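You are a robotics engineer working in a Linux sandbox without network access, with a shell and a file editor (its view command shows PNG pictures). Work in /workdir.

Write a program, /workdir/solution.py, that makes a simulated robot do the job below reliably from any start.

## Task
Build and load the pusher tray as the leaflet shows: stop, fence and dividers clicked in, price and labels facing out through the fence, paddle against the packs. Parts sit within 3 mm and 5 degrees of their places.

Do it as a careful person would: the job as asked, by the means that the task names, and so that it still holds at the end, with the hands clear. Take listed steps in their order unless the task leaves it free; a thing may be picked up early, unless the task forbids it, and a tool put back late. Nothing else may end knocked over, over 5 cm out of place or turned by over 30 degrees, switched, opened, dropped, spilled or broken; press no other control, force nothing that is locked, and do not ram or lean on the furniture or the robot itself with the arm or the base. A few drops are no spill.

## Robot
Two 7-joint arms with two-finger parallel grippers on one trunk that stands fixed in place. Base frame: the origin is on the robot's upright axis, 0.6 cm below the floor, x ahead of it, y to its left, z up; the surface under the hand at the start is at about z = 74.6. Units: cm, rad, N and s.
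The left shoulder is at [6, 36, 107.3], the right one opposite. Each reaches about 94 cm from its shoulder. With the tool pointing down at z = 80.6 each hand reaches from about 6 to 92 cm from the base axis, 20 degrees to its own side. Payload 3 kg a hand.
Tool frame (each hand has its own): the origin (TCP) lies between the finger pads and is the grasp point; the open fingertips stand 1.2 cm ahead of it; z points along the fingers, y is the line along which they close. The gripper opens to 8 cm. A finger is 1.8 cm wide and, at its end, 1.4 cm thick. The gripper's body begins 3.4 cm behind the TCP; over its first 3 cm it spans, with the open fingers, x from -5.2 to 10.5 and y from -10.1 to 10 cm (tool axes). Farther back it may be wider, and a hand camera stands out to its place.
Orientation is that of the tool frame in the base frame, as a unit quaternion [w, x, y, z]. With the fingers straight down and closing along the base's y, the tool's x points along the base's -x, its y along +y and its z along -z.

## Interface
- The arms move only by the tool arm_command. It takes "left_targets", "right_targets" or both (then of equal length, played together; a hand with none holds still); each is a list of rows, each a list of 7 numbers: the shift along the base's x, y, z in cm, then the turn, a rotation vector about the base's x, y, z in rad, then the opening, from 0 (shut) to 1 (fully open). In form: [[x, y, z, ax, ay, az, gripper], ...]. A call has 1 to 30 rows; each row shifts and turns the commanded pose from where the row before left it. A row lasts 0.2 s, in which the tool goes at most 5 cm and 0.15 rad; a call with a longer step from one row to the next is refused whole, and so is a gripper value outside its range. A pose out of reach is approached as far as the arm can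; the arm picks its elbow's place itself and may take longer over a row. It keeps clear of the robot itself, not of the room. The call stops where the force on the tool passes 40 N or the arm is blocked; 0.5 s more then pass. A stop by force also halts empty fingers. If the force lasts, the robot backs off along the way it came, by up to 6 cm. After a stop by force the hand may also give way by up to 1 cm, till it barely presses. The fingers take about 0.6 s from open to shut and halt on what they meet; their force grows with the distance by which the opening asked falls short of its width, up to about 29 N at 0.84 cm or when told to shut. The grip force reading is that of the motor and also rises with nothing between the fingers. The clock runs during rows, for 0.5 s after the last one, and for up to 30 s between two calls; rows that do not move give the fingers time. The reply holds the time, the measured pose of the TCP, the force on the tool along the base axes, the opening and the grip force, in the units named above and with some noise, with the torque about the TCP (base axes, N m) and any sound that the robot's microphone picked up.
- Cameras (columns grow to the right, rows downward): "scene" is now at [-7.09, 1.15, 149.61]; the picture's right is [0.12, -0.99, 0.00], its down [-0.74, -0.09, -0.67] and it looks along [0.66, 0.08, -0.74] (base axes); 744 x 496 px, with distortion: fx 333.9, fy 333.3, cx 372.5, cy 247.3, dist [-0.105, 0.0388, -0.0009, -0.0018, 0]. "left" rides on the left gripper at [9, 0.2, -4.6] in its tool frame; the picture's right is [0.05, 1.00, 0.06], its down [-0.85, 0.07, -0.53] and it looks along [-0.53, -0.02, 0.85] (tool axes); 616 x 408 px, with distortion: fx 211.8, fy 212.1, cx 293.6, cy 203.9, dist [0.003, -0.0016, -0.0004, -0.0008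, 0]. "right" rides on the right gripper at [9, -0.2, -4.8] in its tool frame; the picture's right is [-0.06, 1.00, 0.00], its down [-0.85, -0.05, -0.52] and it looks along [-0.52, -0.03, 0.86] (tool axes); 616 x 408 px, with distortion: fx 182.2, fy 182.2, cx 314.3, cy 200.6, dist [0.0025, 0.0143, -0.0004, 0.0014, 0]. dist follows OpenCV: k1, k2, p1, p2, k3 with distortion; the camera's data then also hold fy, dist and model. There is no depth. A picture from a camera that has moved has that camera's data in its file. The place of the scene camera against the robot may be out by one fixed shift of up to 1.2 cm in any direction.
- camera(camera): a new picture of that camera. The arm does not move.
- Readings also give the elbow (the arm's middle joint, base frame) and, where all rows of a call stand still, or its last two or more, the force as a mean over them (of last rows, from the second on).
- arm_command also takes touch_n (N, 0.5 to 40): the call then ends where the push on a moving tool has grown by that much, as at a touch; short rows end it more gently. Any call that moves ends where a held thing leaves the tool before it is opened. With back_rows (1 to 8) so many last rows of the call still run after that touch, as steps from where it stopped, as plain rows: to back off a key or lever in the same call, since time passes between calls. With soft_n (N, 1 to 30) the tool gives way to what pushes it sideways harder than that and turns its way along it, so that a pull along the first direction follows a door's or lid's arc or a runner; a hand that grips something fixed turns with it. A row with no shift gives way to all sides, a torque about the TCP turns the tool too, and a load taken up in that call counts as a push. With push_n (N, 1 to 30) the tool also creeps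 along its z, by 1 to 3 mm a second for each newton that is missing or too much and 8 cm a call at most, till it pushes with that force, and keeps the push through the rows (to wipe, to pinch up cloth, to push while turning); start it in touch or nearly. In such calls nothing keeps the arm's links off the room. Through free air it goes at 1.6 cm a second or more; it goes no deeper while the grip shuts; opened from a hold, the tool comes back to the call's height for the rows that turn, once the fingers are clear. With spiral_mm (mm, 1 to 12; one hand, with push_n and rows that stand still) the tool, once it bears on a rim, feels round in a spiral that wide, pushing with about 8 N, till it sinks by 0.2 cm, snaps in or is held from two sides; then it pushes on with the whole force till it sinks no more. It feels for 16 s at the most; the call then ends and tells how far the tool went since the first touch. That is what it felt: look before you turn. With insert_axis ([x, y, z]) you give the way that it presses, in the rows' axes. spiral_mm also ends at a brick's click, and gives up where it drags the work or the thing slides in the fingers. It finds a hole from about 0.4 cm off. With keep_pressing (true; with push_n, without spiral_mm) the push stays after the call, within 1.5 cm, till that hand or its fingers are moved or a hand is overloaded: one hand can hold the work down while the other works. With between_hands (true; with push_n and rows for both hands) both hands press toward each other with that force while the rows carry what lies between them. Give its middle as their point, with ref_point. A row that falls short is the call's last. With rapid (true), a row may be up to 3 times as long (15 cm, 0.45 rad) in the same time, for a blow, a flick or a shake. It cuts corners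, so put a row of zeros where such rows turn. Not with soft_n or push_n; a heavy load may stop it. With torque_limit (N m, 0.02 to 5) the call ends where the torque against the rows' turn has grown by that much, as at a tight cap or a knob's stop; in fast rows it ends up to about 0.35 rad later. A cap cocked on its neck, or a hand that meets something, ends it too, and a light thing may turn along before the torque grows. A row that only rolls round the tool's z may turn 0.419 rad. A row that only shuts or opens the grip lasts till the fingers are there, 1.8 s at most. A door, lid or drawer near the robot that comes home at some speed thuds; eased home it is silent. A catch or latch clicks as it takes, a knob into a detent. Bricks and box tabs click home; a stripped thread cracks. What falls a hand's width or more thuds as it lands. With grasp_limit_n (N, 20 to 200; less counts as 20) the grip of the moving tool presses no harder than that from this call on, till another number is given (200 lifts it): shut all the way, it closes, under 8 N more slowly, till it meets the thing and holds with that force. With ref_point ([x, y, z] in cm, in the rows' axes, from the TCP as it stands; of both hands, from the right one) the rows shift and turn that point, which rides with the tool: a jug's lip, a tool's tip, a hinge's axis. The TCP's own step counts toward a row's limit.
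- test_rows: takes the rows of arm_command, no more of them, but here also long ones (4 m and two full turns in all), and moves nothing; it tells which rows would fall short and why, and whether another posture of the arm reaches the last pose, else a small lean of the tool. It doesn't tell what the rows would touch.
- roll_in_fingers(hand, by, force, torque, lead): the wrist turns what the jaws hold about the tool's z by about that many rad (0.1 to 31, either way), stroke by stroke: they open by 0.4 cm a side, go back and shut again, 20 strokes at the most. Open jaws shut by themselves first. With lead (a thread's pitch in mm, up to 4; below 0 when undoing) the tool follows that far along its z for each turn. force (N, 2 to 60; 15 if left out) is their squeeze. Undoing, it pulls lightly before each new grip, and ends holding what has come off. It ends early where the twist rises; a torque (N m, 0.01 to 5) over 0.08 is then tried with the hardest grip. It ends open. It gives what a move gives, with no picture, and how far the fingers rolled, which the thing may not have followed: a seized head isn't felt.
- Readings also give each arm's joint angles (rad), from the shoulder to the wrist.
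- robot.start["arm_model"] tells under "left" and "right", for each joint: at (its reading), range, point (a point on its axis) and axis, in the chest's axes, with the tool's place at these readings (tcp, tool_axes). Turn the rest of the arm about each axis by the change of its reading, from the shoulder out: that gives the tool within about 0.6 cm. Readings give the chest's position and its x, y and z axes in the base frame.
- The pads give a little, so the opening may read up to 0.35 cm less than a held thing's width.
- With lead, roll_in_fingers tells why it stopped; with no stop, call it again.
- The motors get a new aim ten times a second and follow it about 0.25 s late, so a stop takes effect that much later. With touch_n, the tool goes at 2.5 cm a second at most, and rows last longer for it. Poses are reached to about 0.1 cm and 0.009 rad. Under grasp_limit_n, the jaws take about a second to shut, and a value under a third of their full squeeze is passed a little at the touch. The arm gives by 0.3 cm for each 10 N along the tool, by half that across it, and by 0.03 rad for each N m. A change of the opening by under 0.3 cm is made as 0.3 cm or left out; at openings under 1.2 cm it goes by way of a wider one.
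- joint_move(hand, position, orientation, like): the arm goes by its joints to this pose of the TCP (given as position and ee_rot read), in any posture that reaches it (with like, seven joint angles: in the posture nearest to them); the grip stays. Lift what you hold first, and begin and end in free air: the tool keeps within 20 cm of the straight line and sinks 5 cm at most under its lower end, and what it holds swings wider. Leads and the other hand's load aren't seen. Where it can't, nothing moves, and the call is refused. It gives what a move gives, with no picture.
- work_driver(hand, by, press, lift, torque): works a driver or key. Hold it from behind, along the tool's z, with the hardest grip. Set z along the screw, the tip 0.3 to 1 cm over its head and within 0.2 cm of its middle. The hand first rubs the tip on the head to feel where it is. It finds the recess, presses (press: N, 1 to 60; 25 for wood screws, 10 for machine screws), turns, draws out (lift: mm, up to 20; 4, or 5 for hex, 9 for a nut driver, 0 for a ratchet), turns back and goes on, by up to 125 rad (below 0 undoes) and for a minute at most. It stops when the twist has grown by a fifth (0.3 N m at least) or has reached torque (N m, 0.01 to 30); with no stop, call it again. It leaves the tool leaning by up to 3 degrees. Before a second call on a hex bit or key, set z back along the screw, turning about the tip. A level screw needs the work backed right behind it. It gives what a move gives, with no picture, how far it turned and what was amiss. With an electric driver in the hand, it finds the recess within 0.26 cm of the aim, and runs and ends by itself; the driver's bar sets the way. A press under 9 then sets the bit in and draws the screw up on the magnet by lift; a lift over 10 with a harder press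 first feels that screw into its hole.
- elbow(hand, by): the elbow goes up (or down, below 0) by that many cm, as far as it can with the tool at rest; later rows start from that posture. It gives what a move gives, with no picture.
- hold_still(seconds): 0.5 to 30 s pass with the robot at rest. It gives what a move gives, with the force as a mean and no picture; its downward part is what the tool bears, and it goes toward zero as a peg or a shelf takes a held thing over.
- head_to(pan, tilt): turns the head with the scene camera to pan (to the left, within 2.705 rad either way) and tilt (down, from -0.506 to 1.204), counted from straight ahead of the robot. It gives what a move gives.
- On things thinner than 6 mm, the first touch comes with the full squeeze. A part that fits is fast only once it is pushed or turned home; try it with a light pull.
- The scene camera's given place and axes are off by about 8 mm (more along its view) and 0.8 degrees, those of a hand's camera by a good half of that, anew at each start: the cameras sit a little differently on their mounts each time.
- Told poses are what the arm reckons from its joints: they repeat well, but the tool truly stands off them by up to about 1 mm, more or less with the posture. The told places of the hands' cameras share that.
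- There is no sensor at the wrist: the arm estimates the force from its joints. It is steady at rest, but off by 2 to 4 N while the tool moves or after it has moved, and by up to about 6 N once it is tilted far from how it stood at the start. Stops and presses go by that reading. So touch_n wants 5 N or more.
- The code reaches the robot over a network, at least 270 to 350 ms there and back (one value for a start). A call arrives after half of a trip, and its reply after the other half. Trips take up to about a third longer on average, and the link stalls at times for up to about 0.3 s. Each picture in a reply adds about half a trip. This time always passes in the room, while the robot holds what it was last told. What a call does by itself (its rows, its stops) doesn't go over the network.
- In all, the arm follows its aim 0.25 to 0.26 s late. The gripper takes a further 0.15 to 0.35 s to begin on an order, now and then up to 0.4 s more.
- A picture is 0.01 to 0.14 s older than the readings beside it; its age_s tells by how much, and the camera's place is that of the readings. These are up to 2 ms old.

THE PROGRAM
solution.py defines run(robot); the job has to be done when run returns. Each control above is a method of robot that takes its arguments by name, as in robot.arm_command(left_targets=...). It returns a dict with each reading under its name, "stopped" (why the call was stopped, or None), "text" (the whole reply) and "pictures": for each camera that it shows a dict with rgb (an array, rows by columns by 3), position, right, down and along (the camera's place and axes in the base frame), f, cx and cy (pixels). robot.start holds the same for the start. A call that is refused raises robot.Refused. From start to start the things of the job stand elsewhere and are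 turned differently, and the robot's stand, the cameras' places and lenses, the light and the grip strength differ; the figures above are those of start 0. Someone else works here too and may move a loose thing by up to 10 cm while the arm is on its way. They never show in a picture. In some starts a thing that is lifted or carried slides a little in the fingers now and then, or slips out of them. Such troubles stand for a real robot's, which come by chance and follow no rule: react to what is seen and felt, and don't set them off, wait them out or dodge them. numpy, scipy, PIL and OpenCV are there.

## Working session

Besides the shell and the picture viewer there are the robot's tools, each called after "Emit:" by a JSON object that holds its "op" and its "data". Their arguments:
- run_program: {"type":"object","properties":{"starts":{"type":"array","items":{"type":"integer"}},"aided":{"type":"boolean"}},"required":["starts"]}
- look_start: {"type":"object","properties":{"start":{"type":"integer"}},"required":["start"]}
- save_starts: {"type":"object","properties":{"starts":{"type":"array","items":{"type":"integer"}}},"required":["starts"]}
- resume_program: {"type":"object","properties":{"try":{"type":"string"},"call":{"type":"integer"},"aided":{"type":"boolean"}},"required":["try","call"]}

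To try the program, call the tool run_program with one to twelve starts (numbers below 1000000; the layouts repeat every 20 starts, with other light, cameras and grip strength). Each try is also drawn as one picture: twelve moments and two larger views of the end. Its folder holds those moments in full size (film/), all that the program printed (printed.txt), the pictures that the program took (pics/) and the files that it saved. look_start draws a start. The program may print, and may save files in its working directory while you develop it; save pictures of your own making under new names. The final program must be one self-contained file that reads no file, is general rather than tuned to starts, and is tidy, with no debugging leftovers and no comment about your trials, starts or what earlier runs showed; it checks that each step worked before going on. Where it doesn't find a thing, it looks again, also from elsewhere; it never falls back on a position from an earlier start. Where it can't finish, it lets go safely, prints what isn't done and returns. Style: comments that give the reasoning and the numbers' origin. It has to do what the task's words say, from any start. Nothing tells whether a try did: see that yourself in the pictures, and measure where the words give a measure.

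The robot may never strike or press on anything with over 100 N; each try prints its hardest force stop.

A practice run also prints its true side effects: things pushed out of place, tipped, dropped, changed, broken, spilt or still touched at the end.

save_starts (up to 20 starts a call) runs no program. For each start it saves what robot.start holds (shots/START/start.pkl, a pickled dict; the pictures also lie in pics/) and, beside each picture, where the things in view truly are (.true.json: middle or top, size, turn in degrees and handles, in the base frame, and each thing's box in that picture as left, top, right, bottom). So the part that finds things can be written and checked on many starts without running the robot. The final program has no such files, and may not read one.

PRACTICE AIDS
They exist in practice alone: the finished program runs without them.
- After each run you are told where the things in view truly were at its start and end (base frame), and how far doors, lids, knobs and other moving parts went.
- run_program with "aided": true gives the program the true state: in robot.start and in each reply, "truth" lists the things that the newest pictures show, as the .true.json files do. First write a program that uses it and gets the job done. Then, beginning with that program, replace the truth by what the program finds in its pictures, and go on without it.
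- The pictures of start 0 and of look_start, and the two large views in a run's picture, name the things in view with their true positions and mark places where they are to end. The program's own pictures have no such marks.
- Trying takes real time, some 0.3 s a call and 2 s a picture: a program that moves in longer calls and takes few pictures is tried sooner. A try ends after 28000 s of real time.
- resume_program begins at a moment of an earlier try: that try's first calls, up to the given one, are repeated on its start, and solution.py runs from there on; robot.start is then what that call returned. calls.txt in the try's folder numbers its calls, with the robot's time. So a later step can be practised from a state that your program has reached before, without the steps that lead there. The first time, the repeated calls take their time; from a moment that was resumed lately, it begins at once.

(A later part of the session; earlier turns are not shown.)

```bash
cd /workdir && ls -la . src dev tmp runs && cat src/a_geom.py
```

```text
.:
total 92
drwxr-xr-x  9 agent agent  4096 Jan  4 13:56 .
drwxr-xr-x 22 root  root   4096 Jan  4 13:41 ..
-rw-r--r--  1 agent agent 23817 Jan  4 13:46 all_truth.txt
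drwxr-xr-x  2 agent agent  4096 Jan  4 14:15 dev
drwxr-xr-x  2 agent agent  4096 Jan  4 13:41 pics
drwxr-xr-x 20 agent agent  4096 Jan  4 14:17 runs
drwxr-xr-x 28 agent agent  4096 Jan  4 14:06 shots
-rw-r--r--  1 agent agent 28607 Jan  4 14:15 solution.py
drwxr-xr-x  2 agent agent  4096 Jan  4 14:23 src
drwxr-xr-x  3 agent agent  4096 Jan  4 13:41 start0
drwxr-xr-x  2 agent agent  4096 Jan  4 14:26 tmp

dev:
total 72
drwxr-xr-x 2 agent agent 4096 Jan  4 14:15 .
drwxr-xr-x 9 agent agent 4096 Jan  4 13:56 ..
-rw-r--r-- 1 agent agent 2755 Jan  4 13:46 base.py
-rw-r--r-- 1 agent agent  645 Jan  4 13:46 e1.py
-rw-r--r-- 1 agent agent 1832 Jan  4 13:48 e2.py
-rw-r--r-- 1 agent agent 1925 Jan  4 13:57 e3.py
-rw-r--r-- 1 agent agent 3594 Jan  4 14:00 e4.py
-rw-r--r-- 1 agent agent 2012 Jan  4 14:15 e5.py
-rw-r--r-- 1 agent agent 2696 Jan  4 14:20 lib.py
-rw-r--r-- 1 agent agent 1557 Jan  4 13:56 m1.py
-rw-r--r-- 1 agent agent 3531 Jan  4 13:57 m2.py
-rw-r--r-- 1 agent agent 2383 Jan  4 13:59 m3.py
-rw-r--r-- 1 agent agent 1343 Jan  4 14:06 m4.py
-rw-r--r-- 1 agent agent 1100 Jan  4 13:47 mont.py
-rw-r--r-- 1 agent agent  844 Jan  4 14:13 rec.py
-rw-r--r-- 1 agent agent  955 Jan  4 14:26 truth.py
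-rw-r--r-- 1 agent agent 5729 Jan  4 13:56 vis0.py

runs:
total 80
drwxr-xr-x 20 agent agent 4096 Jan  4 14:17 .
drwxr-xr-x  9 agent agent 4096 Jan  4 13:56 ..
drwxr-xr-x  4 agent agent 4096 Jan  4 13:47 002_start0
drwxr-xr-x  4 agent agent 4096 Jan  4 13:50 003_start1
drwxr-xr-x  4 agent agent 4096 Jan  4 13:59 004_start1
drwxr-xr-x  4 agent agent 4096 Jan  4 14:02 005_start1
drwxr-xr-x  4 agent agent 4096 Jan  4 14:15 007_start3
drwxr-xr-x  4 agent agent 4096 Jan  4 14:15 007_start7
drwxr-xr-x  4 agent agent 4096 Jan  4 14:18 008_start100
drwxr-xr-x  4 agent agent 4096 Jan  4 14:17 008_start101
drwxr-xr-x  4 agent agent 4096 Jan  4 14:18 008_start102
drwxr-xr-x  4 agent agent 4096 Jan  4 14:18 008_start104
drwxr-xr-x  4 agent agent 4096 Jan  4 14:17 008_start106
drwxr-xr-x  4 agent agent 4096 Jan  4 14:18 008_start108
drwxr-xr-x  4 agent agent 4096 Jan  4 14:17 008_start109
drwxr-xr-x  4 agent agent 4096 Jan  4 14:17 008_start112
drwxr-xr-x  4 agent agent 4096 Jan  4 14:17 008_start113
drwxr-xr-x  4 agent agent 4096 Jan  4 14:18 008_start114
drwxr-xr-x  4 agent agent 4096 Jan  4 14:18 008_start116
drwxr-xr-x  4 agent agent 4096 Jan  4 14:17 008_start117

src:
total 60
drwxr-xr-x 2 agent agent  4096 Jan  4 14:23 .
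drwxr-xr-x 9 agent agent  4096 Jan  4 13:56 ..
-rw-r--r-- 1 agent agent  5400 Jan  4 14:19 a_geom.py
-rw-r--r-- 1 agent agent  7634 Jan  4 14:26 b_parts.py
-rw-r--r-- 1 agent agent 19335 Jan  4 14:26 c_vision.py
-rw-r--r-- 1 agent agent  8063 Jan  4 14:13 d_arm.py
-rw-r--r-- 1 agent agent  5607 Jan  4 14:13 e_room.py

tmp:
total 2244
drwxr-xr-x 2 agent agent   4096 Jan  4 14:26 .
drwxr-xr-x 9 agent agent   4096 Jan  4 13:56 ..
-rw-r--r-- 1 agent agent  10167 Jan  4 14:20 cal.pkl
-rw-r--r-- 1 agent agent 623153 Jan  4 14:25 m.png
-rw-r--r-- 1 agent agent 936005 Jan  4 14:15 m2.png
-rw-r--r-- 1 agent agent 678824 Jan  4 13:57 m3.png
-rw-r--r-- 1 agent agent   4273 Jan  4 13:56 p1.pkl
-rw-r--r-- 1 agent agent    668 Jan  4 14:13 t1.py
-rw-r--r-- 1 agent agent    812 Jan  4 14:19 t2.py
-rw-r--r-- 1 agent agent   1156 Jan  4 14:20 t3.py
-rw-r--r-- 1 agent agent   1481 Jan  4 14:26 t4.py
-rw-r--r-- 1 agent agent    945 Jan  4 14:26 t5.py
-rw-r--r-- 1 agent agent    825 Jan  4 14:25 t6.py
import copy
import itertools

import cv2
import numpy as np
from scipy.linalg import block_diag
from scipy.spatial import ConvexHull
from scipy.spatial.distance import cdist
from scipy.spatial.transform import Rotation

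# ---------------------------------------------------------------------------------------------
# Geometry. Lengths are in cm, angles in rad; a pose is a 4 x 4 matrix.
# ---------------------------------------------------------------------------------------------

X, Y, Z = np.eye(3)
DEG = np.pi / 180


def unit(v):
    v = np.asarray(v, float)
    return v / np.maximum(np.linalg.norm(v, axis=-1, keepdims=True), 1e-12)


def pose(at=(0, 0, 0), axes=np.eye(3)):
    T = np.eye(4)
    T[:3, :3], T[:3, 3] = axes, at
    return T


def shift(x=0.0, y=0.0, z=0.0):
    return pose((x, y, z))


def turn(vector):
    return pose(axes=cv2.Rodrigues(np.array(vector, float))[0])


def inverse(T):
    return pose(-T[:3, :3].T @ T[:3, 3], T[:3, :3].T)


def carry(T, points):
    return np.asarray(points, float) @ T[:3, :3].T + T[:3, 3]


def step_between(A, B):
    """Shift and rotation vector, along the base's axes, that take pose A to pose B."""
    return np.r_[B[:3, 3] - A[:3, 3], Rotation.from_matrix(B[:3, :3] @ A[:3, :3].T).as_rotvec()]


def stepped(T, step):
    return pose(T[:3, 3] + step[:3], turn(step[3:6])[:3, :3] @ T[:3, :3])


def apart(A, B):
    """Distance and angle between two poses."""
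    step = step_between(A, B)
    return np.linalg.norm(step[:3]), np.linalg.norm(step[3:])


def box(x, y, z):
    """Corners of a box; each argument is a (low, high) pair or a half width."""
    return np.array(list(itertools.product(*[(-a, a) if np.isscalar(a) else a for a in (x, y, z)])), float)


class Solid:
    """The convex hull of some points."""

    def __init__(self, corners):
        self.corners = np.asarray(corners, float)
        self.low, self.high = self.corners.min(axis=0), self.corners.max(axis=0)
        hull = ConvexHull(self.corners)
        planes = np.unique(hull.equations.round(6) + 0.0, axis=0)
        self.normals, self.offsets, self.volume = planes[:, :3], planes[:, 3], hull.volume

    def gap(self, points):
        """Distance of points from the solid, below zero inside; exact for a box, else never too long."""
        faces = (points @ self.normals.T + self.offsets).max(axis=-1)
        bounds = np.linalg.norm(points - np.clip(points, self.low, self.high), axis=-1)
        return np.where(bounds > 0, np.maximum(faces, bounds), faces)

    def edges(self):
        """Both ends of each sharp edge, and the normals of its two faces."""
        on = abs(self.corners @ self.normals.T + self.offsets) < 1e-3
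        for i, j in itertools.combinations(range(len(self.normals)), 2):
            ends = self.corners[on[:, i] & on[:, j]]
            if len(ends) >= 2:
                order = np.argsort(ends @ np.cross(self.normals[i], self.normals[j]))
                yield ends[order[0]], ends[order[-1]], self.normals[i], self.normals[j]

    def hides(self, eye, points, grown):
        """Whether the line from the eye to each point passes through the solid, grown by so much."""
        a = self.normals @ eye + self.offsets - grown
        b = points @ self.normals.T + self.offsets - grown
        cut = a / np.where(abs(a - b) < 1e-9, 1e-9, a - b)
        enter = np.where(a > 0, cut, 0).max(axis=1)
        leave = np.where(b > 0, cut, 1).min(axis=1)
        return (enter < leave) & ~((a > 0) & (b > 0)).any(axis=1)


class Shape:
    """A union of solids, with points strung along those of its edges that can show in a picture."""

    def __init__(self, hulls, spacing):
        self.set_solids(hulls)
        rows = []
        ring = (np.arange(24) + 0.37) * np.pi / 12
        for number, (a, b, n1, n2) in enumerate(e for s in self.solids for e in s.edges()):
            count = int(np.linalg.norm(b - a) / spacing)
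            along = unit(b - a)
            around = 0.02 * (np.outer(np.cos(ring), n1) + np.outer(np.sin(ring), np.cross(along, n1)))
            points = a + np.outer((np.arange(count) + 0.5) / max(count, 1), b - a)
            # Where two solids meet flush, half or all of a small ring round the edge is inside
            # the union, and there is no edge to be seen.
            inside = (self.gap(points[:, None] + around) < 0).sum(axis=1)
            rows += [np.r_[p, along, n1, n2, number] for p in points[~np.isin(inside, (12, 24))]]
        rows = np.array(rows)
        self.points, self.along = rows[:, 0:3], rows[:, 3:6]
        self.faces, self.edge = rows[:, 6:12].reshape(-1, 2, 3), rows[:, 12].astype(int)

    def set_solids(self, hulls):
        self.solids = [Solid(h) for h in hulls]
        self.corners = np.vstack([s.corners for s in self.solids])
        self.low, self.high = self.corners.min(axis=0), self.corners.max(axis=0)
        self.middle = (self.low + self.high) / 2
        self.radius = np.linalg.norm(self.corners - self.middle, axis=1).max()

    def scaled(self, scale):
        shape = copy.copy(self)
        shape.set_solids([s.corners * scale for s in self.solids])
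        shape.points = self.points * scale
        return shape

    def gap(self, points):
        return np.min([s.gap(points) for s in self.solids], axis=0)

    def hides(self, eye, points, grown):
        return np.any([s.hides(eye, points, grown) for s in self.solids], axis=0)
```

```bash
cd /workdir && cat src/b_parts.py
```

```text
# ---------------------------------------------------------------------------------------------
# The kit. Sizes are those of a kit whose track is 30 cm long; all of its parts grow and shrink
# together, so one scale, measured on the track, fits them to the kit on the table. Each part's
# frame has z up as in the finished tray.
# ---------------------------------------------------------------------------------------------

ALL_ROUND = np.zeros(3)
ONE_WAY = [np.eye(4)]
TWO_WAYS = [np.eye(4), turn(np.pi * Z)]


class Kind:
    """A sort of thing.

    body: the solids that it fills. look: those whose edges show, if they differ.
    paint: how strongly it shows its colour, as (hull, shade, normal) in the order of drawing; a
    hull with a normal shows from that side only. plain: whether its whole outline is of that colour.
    blot: the radius over which its colour is averaged in a search.
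    ways: the turns that leave it as good as before.
    pinches: where the fingers can take it, as (point, closing axis, width).
    """

    def __init__(self, name, colour, body, look=None, paint=None, plain=True, blot=1.3, ways=ONE_WAY,
                 pinches=(), spacing=0.3):
        self.name, self.colour, self.plain, self.blot = name, colour, plain, blot
        self.ways, self.pinches = ways, pinches
        self.paint = paint or [(np.array(hull), 1.0, ALL_ROUND) for hull in look or body]
        self.body = Shape(body, spacing)
        self.look = Shape(look, spacing) if look else self.body
        self.rests = list(self.ways_to_rest())

    def ways_to_rest(self):
        """Poses on a level top at z = 0: one for each face of the hull under the centre of mass."""
        solids = self.body.solids
        centre = np.average([s.corners.mean(axis=0) for s in solids], 0, [s.volume for s in solids])
        hull, found = Solid(self.body.corners), []
        for i in np.argsort(hull.normals[:, 2]):
            down, offset = hull.normals[i], hull.offsets[i]
            foot = centre - down * (down @ centre + offset)
            slope = np.linalg.norm(np.cross(hull.normals, down), axis=1)
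            steady = (hull.normals @ foot + hull.offsets < 1e-4 - 0.15 * slope).all()
            if steady and not any(carry(way, down) @ old > 0.99 for way in self.ways for old in found):
                found.append(down)
                along = unit(np.cross(Y if abs(down[1]) < 0.7 else Z, -down))
                yield shift(z=-offset) @ pose(axes=[along, np.cross(-down, along), -down])


def rail(z):
    """The rail's head, tapered at its rear end."""
    outline = [(-12.9, 1.1), (7.5, 1.1), (8.5, 0.7)]
    return np.array([(x, side * y, height) for x, y in outline for side in (-1, 1) for height in z])


def rounded(x, y, cut, z):
    """A box with its upright edges cut off."""
    return np.vstack([box(x, y - cut, z), box(x - cut, y, z)])


SLAB = box(14.98, 6.58, (0.2, 1.2))
TRACK = Kind("track", "dark",
             [box(15, 6.6, (0, 1.2)), box((-12.9, 6), 3.2, (1.2, 1.95)), rail((1.2, 1.95))],
             [SLAB, rail((1.65, 1.95))], [(SLAB, 1.0, ALL_ROUND), (rail((1.95,)), 0.1, Z)], blot=4.0)
PADDLE = Kind("paddle", "red",
              [box((-2.5, -2.1), 3.6, (1.0, 7.2)), box(2.5, 2, (0, 1.2)), box((-0.9, 2.5), 1.5, (1.2, 2.4))],
              pinches=[((-2.3, 0, 6.4), X, 0.4), ((-2.3, 2.6, 5), X, 0.4), ((-2.3, -2.6, 5), X, 0.4),
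                       ((1.0, 0, 0.9), Y, 4.0)])
SPRING = Kind("spring", "red", [box(1.3, 1, 1.3)],
              [[(1.3 * np.cos(a), y, 1.3 * np.sin(a)) for a in np.arange(20) * 18 * DEG for y in (-1, 1)]],
              paint=[(box(0.6, (y, y), 0.6), 0.6, y * Y) for y in (-1, 1)], plain=False,
              ways=[way @ turn(k * 90 * DEG * Y) for way in TWO_WAYS for k in range(4)],
              pinches=[((0, 0, 1.25), Y, 2.0), ((0, 0.6, 0), X, 2.6), ((0, -0.6, 0), X, 2.6)])
# Round the card's slot the fence has two walls, and looks twice as blue.
FENCE = Kind("fence", "clear", [box(0.6, 4, (0, 4.4))], ways=TWO_WAYS,
             paint=[(box(0.6, 4, (0, 4.4)), 0.4, ALL_ROUND), (box(0.15, 3.1, (1.4, 4.4)), 0.8, ALL_ROUND)],
             pinches=[((0, y, 3.4), X, 1.2) for y in (-1, 0, 1)]
             + [((x, y, 2.2), Z, 4.4) for x in (-1, 1) for y in (-3, -1.5, 0, 1.5, 3)])
STOP = Kind("stop", "yellow", [box(0.8, 4, (0, 1.4)), box(0.8, 1.6, (1.4, 3.4))], ways=TWO_WAYS,
            pinches=[((x, 0, 3.0), Y, 3.2) for x in (-0.82, 0, 0.82)] + [((0, 0, 2.8), X, 1.6)])
# The side with the price has a green band along its top; the back is blank.
CARD = Kind("price card", "green", [box(3, 0.1, (0, 5.4))], plain=False,
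            paint=[(box(2.9, (-0.1, -0.1), (3.9, 5.3)), 0.6, -Y)], pinches=[((0, 0, 4.7), Y, 0.2)])
DIVIDER = Kind("divider", "green",
               [box(11.5, 0.6, (0, 0.8)), box(8.6, 0.3, (4.5, 5.4)),
                np.vstack([box(11, 0.2, (0.8, 1)), box(10, 0.2, (1, 4.6)), box(9.2, 0.2, (1, 5.3))])],
               ways=TWO_WAYS, pinches=[((x, 0, 5.1), Y, 0.6) for x in (0, -3, 3)], spacing=0.4)
# A pack is a tub of leaves with a flange. Its label hangs from a white flap on the lid.
TUB = rounded(3.5, 1.65, 0.5, (0, 9.4))
FLAP, LABEL = box((-3.65, 2.9), (-2.4, 0.15), (9.45, 9.5)), box((-3.65, 2.9), (-2.35, -2.3), (1.4, 9.45))
PACK = Kind("pack", "leaves", [box(4.25, 2.3, (0, 9.5))], [TUB, FLAP, LABEL], plain=False,
            paint=[(TUB, 0.7, ALL_ROUND), (TUB[TUB[:, 2] > 0], 0.6, Z), (LABEL, 0.15, -Y),
                   (box((-2.8, 2.1), (-2.35, -2.35), (5.6, 7.7)), 0.8, -Y), (FLAP, 0.0, Z)],
            pinches=[((0, 0, 9.1), Y, 4.6)])
SPRING_HOLDER = Kind("spring holder", "blue", [box(6, 2.2, (0, 1.6))], ways=TWO_WAYS)
CARD_HOLDER = Kind("card holder", "blue", [box(4.5, 2, (0, 1.6))], ways=TWO_WAYS)
# The leaflet leans back by 30 degrees from the middle of its lower edge. Its nine drawings are
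# given as (y, z, half width, half height, darkness).
LEANING = turn(30 * DEG * Y)
PAGE = carry(LEANING, box((0, 0.2), 20.6, (0.1, 31.2)))
DRAWINGS = [(12.7, 22.7, 4.5, 1.7, 1.0), (0.5, 22.7, 3.9, 1.6, 0.5), (-13.5, 21, 4.9, 1.6, 0.45),
            (13, 13, 3.9, 1.6, 0.45), (-1.9, 12.7, 3.5, 1.6, 0.45), (-12.7, 13.8, 3.2, 2.4, 0.7),
            (13.8, 4.8, 2.5, 1.9, 0.8), (-0.3, 5.1, 4.9, 2.5, 1.0), (-14, 4.9, 6.1, 2.5, 0.9)]
LEAFLET = Kind("leaflet", "print", [np.vstack([PAGE, box((-0.3, 19.5), 21.2, (0, 0.3))])], [PAGE],
               [(PAGE, 0.0, -X)] + [(carry(LEANING, box(0, width, height) + (0, y, z)), shade, -X)
                                    for y, z, width, height, shade in DRAWINGS],
               plain=False, blot=7.0, spacing=1.0)


class Thing:
    """One thing on the table, in a hand or in the tray."""

    def __init__(self, kind, scale, at):
        self.kind, self.pose = kind, at
        self.resize(scale)

    def resize(self, scale):
        self.scale = scale
        self.body, self.look = self.kind.body.scaled(scale), self.kind.look.scaled(scale)

    def moved(self, at):
        other = copy.copy(self)
        other.pose = at
        return other

    def sized(self, T):
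        """A pose given for the nominal kit, for this kit."""
        return pose(T[:3, 3] * self.scale, T[:3, :3])

    @property
    def middle(self):
        return carry(self.pose, self.body.middle)

    def gap(self, points):
        return self.body.gap(carry(inverse(self.pose), points))

    def off(self, place):
        """How far the thing's middle is from where it would be at that place, and by what angle."""
        angle = min(apart(self.pose, place @ way)[1] for way in self.kind.ways)
        return np.linalg.norm(self.middle - carry(place, self.body.middle)), angle
```

```bash
cd /workdir && cat src/c_vision.py
```

```text
# ---------------------------------------------------------------------------------------------
# Seeing. A thing is first found by its colour and outline, then measured by its edges.
# ---------------------------------------------------------------------------------------------


def ramp(value, none, full):
    return np.clip((value - none) / (full - none), 0, 1)


# A colour is a list of tests on the logarithms of red, green and blue, the table's grey being
# zero: (weights, the value that fails, the value that passes). The first test also tells the
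# inside of an outline from the outside.
COLOURS = {
    "red": [((1, -1, 0), 0.3, 0.6), ((1, -1.5, 0.5), 0.15, 0.35)],
    "yellow": [((0, 1, -1), 0.35, 0.65), ((1, -1, 0), 0, 0.1), ((1, -1.5, 0.5), 0.35, 0.15)],
    "green": [((-1, 1, 0), 0.12, 0.32), ((0, 1, -1), -0.05, 0.1)],
    "blue": [((-1, 0, 1), 0.2, 0.45), ((0, -1, 1), 0.05, 0.2)],
    "dark": [((0, -1, 0), 0.2, 0.5), ((-1, 0, 0), 0.2, 0.5), ((-1, 1, 0), 0.4, 0.2)],
    "clear": [((-1, 0, 1), 0, 0.1), ((-1, 0, 1), 0.35, 0.2), ((0, 1, -1), 0.08, 0.02)],
    "leaves": [((-1, 2, -1), 0.03, 0.17), ((1, -1, 0), 0.08, 0.03), ((1, -0.2, -0.8), -0.03, 0.03)],
    "print": [((-1, 0, 0), 0.1, 0.7)],
}


def tint(weights, rgb):
    return np.log(np.maximum(rgb, 0) + 0.04) @ np.float32(weights)


def sample(image, pixels, how=cv2.INTER_LINEAR):
    """Values of an image at pixels given in an array of any shape; zero outside the image."""
    pixels = np.asarray(pixels, np.float32)
    values = cv2.remap(image, pixels.reshape(len(pixels), -1, 2), None, how)
    return values.reshape(pixels.shape[:-1] + image.shape[2:])


class Camera:
    """A lens, and how its true pose differs from the told one."""

    def __init__(self, name, picture):
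        self.name, self.error = name, np.eye(4)
        self.size = np.array(picture["rgb"].shape[1::-1])
        self.focal = np.array([picture["f"], picture.get("fy", picture["f"])])
        self.centre = np.array([picture["cx"], picture["cy"]])
        self.distortion = np.array(picture.get("dist", np.zeros(5)), float)
        # The ray through every fourth pixel.
        pixels = np.stack(np.meshgrid(*[np.arange(1.5, n, 4) for n in self.size]), axis=-1)
        flat = cv2.undistortPointsIter(((pixels - self.centre) / self.focal).reshape(-1, 1, 2), np.eye(3),
                                       self.distortion, None, None, (cv2.TERM_CRITERIA_COUNT, 30, 0))
        self.rays = unit(np.dstack([flat.reshape(pixels.shape), np.ones(pixels.shape[:2])]))
        self.widest = (flat ** 2).sum(axis=-1).max()

    def project(self, points):
        x, y = np.moveaxis(points[..., :2] / np.maximum(points[..., 2:], 1e-2), -1, 0)
        k1, k2, p1, p2, k3 = self.distortion
        r = np.minimum(x * x + y * y, self.widest)      # beyond the corners the polynomial folds back
        gain = 1 + r * (k1 + r * (k2 + r * k3)) + 2 * np.clip(p1 * y + p2 * x, -0.1, 0.1)
        return np.stack([x * gain + p2 * r, y * gain + p1 * r], axis=-1) * self.focal + self.centre


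def told_pose(picture):
    axes = np.transpose([picture["right"], picture["down"], picture["along"]])
    return pose(picture["position"], Rotation.from_matrix(axes).as_matrix())


class View:
    """A picture, balanced to the table's grey, with the robot's own parts masked."""

    def __init__(self, camera, picture, balls, table_points):
        self.camera, self.told = camera, told_pose(picture)
        self.error = np.eye(4)      # of this one picture's pose, on top of the camera's
        rays = camera.rays @ self.pose[:3, :3].T
        covered = np.zeros(rays.shape[:2], bool)
        for centres, radii in balls:
            towards = centres - self.pose[:3, 3]
            tangent = (towards ** 2).sum(axis=1) - (radii + 0.35) ** 2
            shows = (tangent > 0) & (towards @ self.pose[:3, 2] > 2.5)
            covered |= (rays @ towards[shows].T > np.sqrt(tangent[shows])).any(axis=2)
        self.free = cv2.resize(np.float32(~covered), tuple(camera.size))
        self.free[:3] = self.free[-3:] = self.free[:, :3] = self.free[:, -3:] = 0
        rgb = cv2.GaussianBlur(np.float32(picture["rgb"]), (0, 0), 0.6)
        shown = table_points[self.sees(table_points)]
        greys = sample(rgb, self.project(shown)) if len(shown) > 50 else rgb[::8, ::8].reshape(-1, 3)
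        light = greys.mean(axis=1, keepdims=True) + 1
        lit = light[:, 0] >= 0.7 * np.percentile(light, 70)
        self.rgb = rgb / (np.median(greys[lit] / light[lit], axis=0) * np.median(light[lit]))
        self.maps = {}

    @property
    def pose(self):
        return self.told @ self.camera.error @ self.error

    @property
    def eye(self):
        return self.pose[:3, 3]

    def project(self, points):
        return self.camera.project(carry(inverse(self.pose), points))

    def sees(self, points, things=()):
        """Which of the points lie in the picture, hidden neither by the robot nor by these things."""
        seen = sample(self.free, self.project(points)) > 0.9
        for thing in things:
            towards = thing.middle - self.eye
            beside = np.linalg.norm(np.cross(unit(points - self.eye), towards), axis=-1)
            near = seen & (beside < thing.body.radius + 0.5)
            if near.any():
                back = inverse(thing.pose)
                seen[near] = ~thing.body.hides(carry(back, self.eye), carry(back, points[near]), 0.15)
        return seen

    def map_of(self, colour):
        """How much, from 0 to 1, each pixel is of that colour."""
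        if colour not in self.maps:
            rgb = cv2.GaussianBlur(self.rgb, (0, 0), 0.8)
            self.maps[colour] = np.min([ramp(tint(w, rgb), none, full) for w, none, full in COLOURS[colour]], axis=0)
        return self.maps[colour]

    def uncovered(self, things):
        """Where neither the robot nor these things are; the flat track hides nothing."""
        covered = self.outline([thing for thing in things if thing.kind is not TRACK])
        return self.free * (1 - cv2.dilate(covered, np.ones((5, 5))))

    def outline(self, things):
        """1 where the things lie in the picture, else 0."""
        mask = np.zeros_like(self.free)
        for thing in things:
            for solid in thing.look.solids:
                points = carry(inverse(self.pose) @ thing.pose, solid.corners)
                if thing.look.radius > 10:      # the lens bends long edges, and may even be beside them
                    points = np.linspace(points, points[:, None], 7).reshape(-1, 3)
                points = points[unit(points)[:, 2] > 0.2]
                if len(points):
                    fill(mask, self.camera.project(points), 1)
        return mask


def fill(image, pixels, value):
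    hull = cv2.convexHull(np.int32(np.round(np.clip(pixels, -3000, 3000) * 16)))
    cv2.fillConvexPoly(image, hull, value, cv2.LINE_8, 4)


class Edges:
    """The edges of a thing that a view should show, and where it does show them."""

    def __init__(self, view, thing, others, reach):
        look, eye = thing.look, carry(inverse(thing.pose), view.eye)
        points = carry(thing.pose, look.points)
        facing = (np.einsum("nfk,nk->nf", look.faces, eye - look.points) > 0).sum(axis=1)
        shows = (facing > 0) & ~look.hides(eye, look.points, -0.01)
        shows &= view.sees(points, [t for t in others if t is not thing])
        self.points = points = points[shows]
        self.miss = self.weight = np.zeros(0)
        if len(points) < 2:
            return
        pixels = view.project(points)
        along = unit(view.project(points + 0.01 * look.along[shows] @ thing.pose[:3, :3].T) - pixels)
        outward = view.project(points + 0.01 * look.faces[shows].sum(axis=1) @ thing.pose[:3, :3].T) - pixels
        across = along[:, ::-1] * [-1, 1]
        across *= np.where((across * outward).sum(axis=1, keepdims=True) < 0, -1, 1)
        contour = facing[shows] == 1
        outer = contour & (sample(view.outline([thing]), pixels + 3 * across) < 0.5)
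        # Inner edges are easily mistaken: take them only from close by, and not hard by another.
        number = look.edge[shows]
        crowded = ((cdist(pixels, pixels) < 3) & (number[:, None] != number)).any(axis=1)
        sharp = np.einsum("nk,nk->n", *look.faces[shows].transpose(1, 0, 2)) < 0.5
        used = outer | (reach <= 5) & (contour | sharp & ~crowded)

        steps = np.arange(-reach - 2.5, reach + 2.6, 0.5)
        strip = (pixels[:, None, None] + across[:, None, None] * steps[:, None, None]
                 + along[:, None, None] * np.arange(-3, 3.1, 1.5)[:, None])
        profile = sample(view.rgb, strip, cv2.INTER_CUBIC).mean(axis=2)
        slope = np.linalg.norm(profile[:, 5:-3] - profile[:, 3:-5], axis=2)
        before, peak, after = slope[:, :-2], slope[:, 1:-1], slope[:, 2:]
        trust = (peak >= before) * (peak > after) * (sample(view.free, strip[:, 5:-5, 2]) > 0.9) * 1.0
        if thing.kind.plain:
            weights, _, full = COLOURS[thing.kind.colour][0]
            like = tint(weights, profile[outer]) / full
            trust[outer] *= ramp(like[:, :-10] - like[:, 10:], 0.1, 0.4)
        steps = steps[5:-5]
        best = np.arange(len(points)), (trust * np.sqrt(peak) * np.exp(-(steps / reach) ** 2)).argmax(axis=1)
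        curve = np.minimum(before[best] - 2 * peak[best] + after[best], -1e-9)
        self.miss = (steps[best[1]] + 0.25 * (before[best] - after[best]) / curve)[used]
        self.weight = (trust[best] * ramp(peak[best], 0.004, 0.03))[used]
        self.points = points[used]
        # How many pixels each point moves across its edge for a shift of 1 cm along x, y and z.
        self.lever = np.transpose([((view.project(points + 0.01 * axis) - pixels) * across).sum(axis=1) * 100
                                   for axis in (X, Y, Z)])[used]

    def effect(self, pivot):
        """The same for a shift, a turn about the pivot and a growth from it."""
        arm = self.points - pivot
        return np.c_[self.lever, np.cross(arm, self.lever), (arm * self.lever).sum(axis=1)]


def spread(shifts, turns, growth=0.0, frame=np.eye(4)):
    """How far a pose may be off: shifts along, and turns about, a frame's axes."""
    return block_diag(frame[:3, :3] * shifts, frame[:3, :3] * turns, growth)


ON_TABLE = spread((1, 1, 0.03), (0.003, 0.003, 0.3))
CAMERA_SPREAD = np.array([0.5, 0.5, 0.8, 0.01, 0.01, 0.01])     # as the robot's description gives them
VIEW_SPREAD = np.array([0.03, 0.03, 0.03, 0.001, 0.001, 0.001])


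def fit(spreads, views, others=(), reaches=(7, 4, 3, 2, 2), cameras=()):
    """Move the things (the keys of spreads) till their edges lie on those in the views.

    The pose of each view may give a little, and so may the mounts of the cameras named. Each round
    seeks edges within so many pixels as reaches says. Each thing is left with its support, the
    share of its edges that were found, and its doubt, the covariance of its pose.
    """
    things = list(spreads)
    slots, size = {}, 0
    for owner in [*things, *views, *cameras]:
        slots[owner] = slice(size, size + (spreads[owner].shape[1] if owner in spreads else 6))
        size = slots[owner].stop
    for view in views:
        view.error = np.eye(4)
    total = np.zeros(size)
    for reach in reaches:
        found = {(v, t): Edges(v, t, [*others, *things], reach) for v in views for t in things}
        rows = [np.zeros((0, size))]
        for (view, thing), edges in found.items():
            rows.append(np.zeros((len(edges.miss), size)))
            if len(edges.miss):
                rows[-1][:, slots[thing]] = edges.effect(thing.pose[:3, 3]) @ spreads[thing]
                of_eye = -edges.effect(view.eye) @ spread(1, 1, frame=view.pose)[:, :6]
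                rows[-1][:, slots[view]] = of_eye * VIEW_SPREAD
                if view.camera in cameras:
                    rows[-1][:, slots[view.camera]] = of_eye * CAMERA_SPREAD
        J = np.vstack(rows)
        miss = np.concatenate([edges.miss for edges in found.values()])
        weight = np.concatenate([edges.weight for edges in found.values()]) * (2 / reach) ** 2
        step = np.zeros(size)
        for tolerance in reach * np.array([0.8, 0.6, 0.45, 0.35, 0.3, 0.3, 0.3]):
            weighted = J.T * (weight / (1 + ((miss - J @ step) / tolerance) ** 2) ** 2)
            doubt = np.linalg.inv(weighted @ J + np.eye(size))
            step = doubt @ (weighted @ miss - total)
        total += step
        for thing in things:
            change = spreads[thing] @ step[slots[thing]]
            thing.pose = stepped(thing.pose, change)
            if change[6]:
                thing.resize(thing.scale * (1 + change[6]))
        for owner in [*views, *cameras]:
            change = step[slots[owner]] * (VIEW_SPREAD if owner in views else CAMERA_SPREAD)
            owner.error = owner.error @ stepped(np.eye(4), change)
    owners = np.repeat([things.index(t) for _, t in found], [len(edges.miss) for edges in found.values()])
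    hits = weight / (2 / reach) ** 2 * np.exp(-((miss - J @ step) / 0.8) ** 2)
    for number, thing in enumerate(things):
        thing.support = hits[owners == number].sum() / ((owners == number).sum() + 10)
        thing.doubt = spreads[thing] @ doubt[slots[thing], slots[thing]] @ spreads[thing].T


def match(thing, poses, offsets, views, others):
    """How well, from 0 to 1, the thing's colour is where it should be, for each pose and offset.

    It is the overlap of the views' colour maps with drawings of the thing; colour just outside
    the drawing counts against it, and what the robot or another thing covers does not count.
    """
    common, total = np.zeros((2, len(poses), len(offsets)))
    corners = np.vstack([carry(T, thing.body.corners) for T in poses])
    middle = corners.mean(axis=0)
    for view in views:
        pixels = view.project(corners)
        zoom = np.clip(8 * thing.body.radius, 40, 100) / np.ptp(pixels, axis=0).max()
        moves = (view.project(middle + offsets) - view.project(middle)) * zoom
        border, size = int(abs(moves).max()) + 2, np.int32(np.ptp(pixels, axis=0) * zoom) + 8
        if border > 200:
            continue
        corner = pixels.min(axis=0) - 3 / zoom
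        counts = view.uncovered(others)
        counts, shown = [cv2.warpAffine(image, np.c_[zoom * np.eye(2), border - zoom * corner], size + 2 * border)
                         for image in (counts, counts * view.map_of(thing.kind.colour))]

        def overlap(image, drawing):
            return sample(cv2.matchTemplate(image, drawing, cv2.TM_CCORR), border + moves)

        for number, T in enumerate(poses):
            # Drawn three times as large, since a polygon's rim pixels all count as inside.
            drawing = np.zeros(3 * size[::-1], np.float32)
            for hull, shade, normal in thing.kind.paint:
                points = carry(T, hull * thing.scale)
                if (view.eye - points[0]) @ T[:3, :3] @ normal >= 0:
                    fill(drawing, 3 * zoom * (view.project(points) - corner) + 1, max(shade, 0.01))
            drawing = cv2.resize(drawing, size, interpolation=cv2.INTER_AREA)
            around = cv2.dilate(np.float32(drawing > 0), np.ones((7, 7)))
            common[number] += 2 * overlap(shown, drawing)
            total[number] += overlap(counts, drawing ** 2) + overlap(shown ** 2, around)
    return common / (total + 20)


def agreement(thing, views, others):
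    return match(thing, [thing.pose], np.zeros((1, 3)), views, others).item()


def grid(centre, half_x, half_y, step):
    x, y = np.meshgrid(*[np.arange(-half, half + step / 2, step) for half in (half_x, half_y)], indexing="ij")
    return np.stack([x, y, 0 * x], axis=-1) + centre


def likely_spots(thing, height, area, views, others, count=3):
    """The places in an area (a grid on the table) where the views agree on the thing's colour."""
    points = area.reshape(-1, 3) + height * Z
    colour, seen = np.zeros((2, len(points)))
    for view in views:
        pixels = view.project(points)
        counts = sample(view.uncovered(others), pixels) * unit(view.eye - points)[:, 2] ** 2
        colour += counts * sample(view.map_of(thing.kind.colour), pixels)
        seen += counts
    step = np.linalg.norm(area[1, 0] - area[0, 0])
    heat = cv2.GaussianBlur((colour / (seen + 0.2)).reshape(area.shape[:2]), (0, 0), thing.kind.blot / step)
    # The floor and the neighbouring tables are coloured too, but run on for longer than any part.
    line = np.ones((1, int((2 * thing.body.radius + 8) / step) | 1))
    heat = np.minimum(*[cv2.morphologyEx(heat, cv2.MORPH_TOPHAT, way) for way in (line, line.T)]).ravel()
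    least = 0.35 * heat.max()
    while count and heat.max() > least:
        spot = points[heat.argmax()]
        yield spot - height * Z
        heat[np.linalg.norm(points - spot, axis=1) < 4 * thing.kind.blot] = 0
        count -= 1


def best_views(point, views, count=5):
    """The views that show a point largest."""
    showing = [view for view in views if view.sees(point + box(1.5, 1.5, 0)).any()]
    return sorted(showing, key=lambda v: np.linalg.norm(v.eye - point) / v.camera.focal[0] ** 0.5)[:count]


def guesses(thing, rests, spot, views, others, count=3):
    """The likeliest poses of a thing that rests near a spot on the table."""
    turns = 4 * int(2 + 1.8 * min(thing.body.radius, 12))
    poses = [pose(spot) @ turn(2 * np.pi * k / turns * Z) @ pose(carry(rest, thing.body.middle) * [-1, -1, 0]) @ rest
             for rest in rests for k in range(turns)]
    within = 1 + 0.6 * thing.body.radius
    offsets = grid(0, within, within, 0.3).reshape(-1, 3)
    scores = match(thing, poses, offsets, views, others).reshape(len(rests), turns, -1)
    found, least = [], max(0.8 * scores.max(), 0.2)
    while len(found) < count and scores.max() > least:
        rest, k, best = np.unravel_index(scores.argmax(), scores.shape)
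        T = pose(offsets[best]) @ poses[rest * turns + k]
        if all(np.dot(thing.moved(T).off(old), (1, 5)) > 1 for old in found):
            found.append(T)
        alike = (k + np.arange(-(turns // 14), turns // 14 + 1)) % turns
        scores[rest][np.ix_(alike, np.linalg.norm(offsets - offsets[best], axis=1) < 0.4 * within)] = 0
    return found


def measure(thing, views, others, freedom=ON_TABLE, reaches=(8, 5, 3, 2, 2)):
    """A copy of the thing fitted to the views. Its merit is the mean of edge support and colour match."""
    thing, others = thing.moved(thing.pose), [other for other in others if other is not thing]
    fit({thing: freedom}, views, others, reaches)
    thing.merit = (thing.support + agreement(thing, views, others)) / 2
    return thing


def find(thing, rests, area, views, others, freedom=ON_TABLE):
    """Copies of the thing at the places in the area where the views show the like of it, best first."""
    height = carry(rests[0], thing.body.middle)[2]
    others = [other for other in others if other is not thing]
    candidates = []
    for spot in likely_spots(thing, height, area, views, others):
        near = best_views(spot + height * Z, views)
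        candidates += [measure(thing.moved(T), near, others, freedom) for T in guesses(thing, rests, spot, near, others)]
    return sorted(candidates, key=lambda candidate: -candidate.merit)
```

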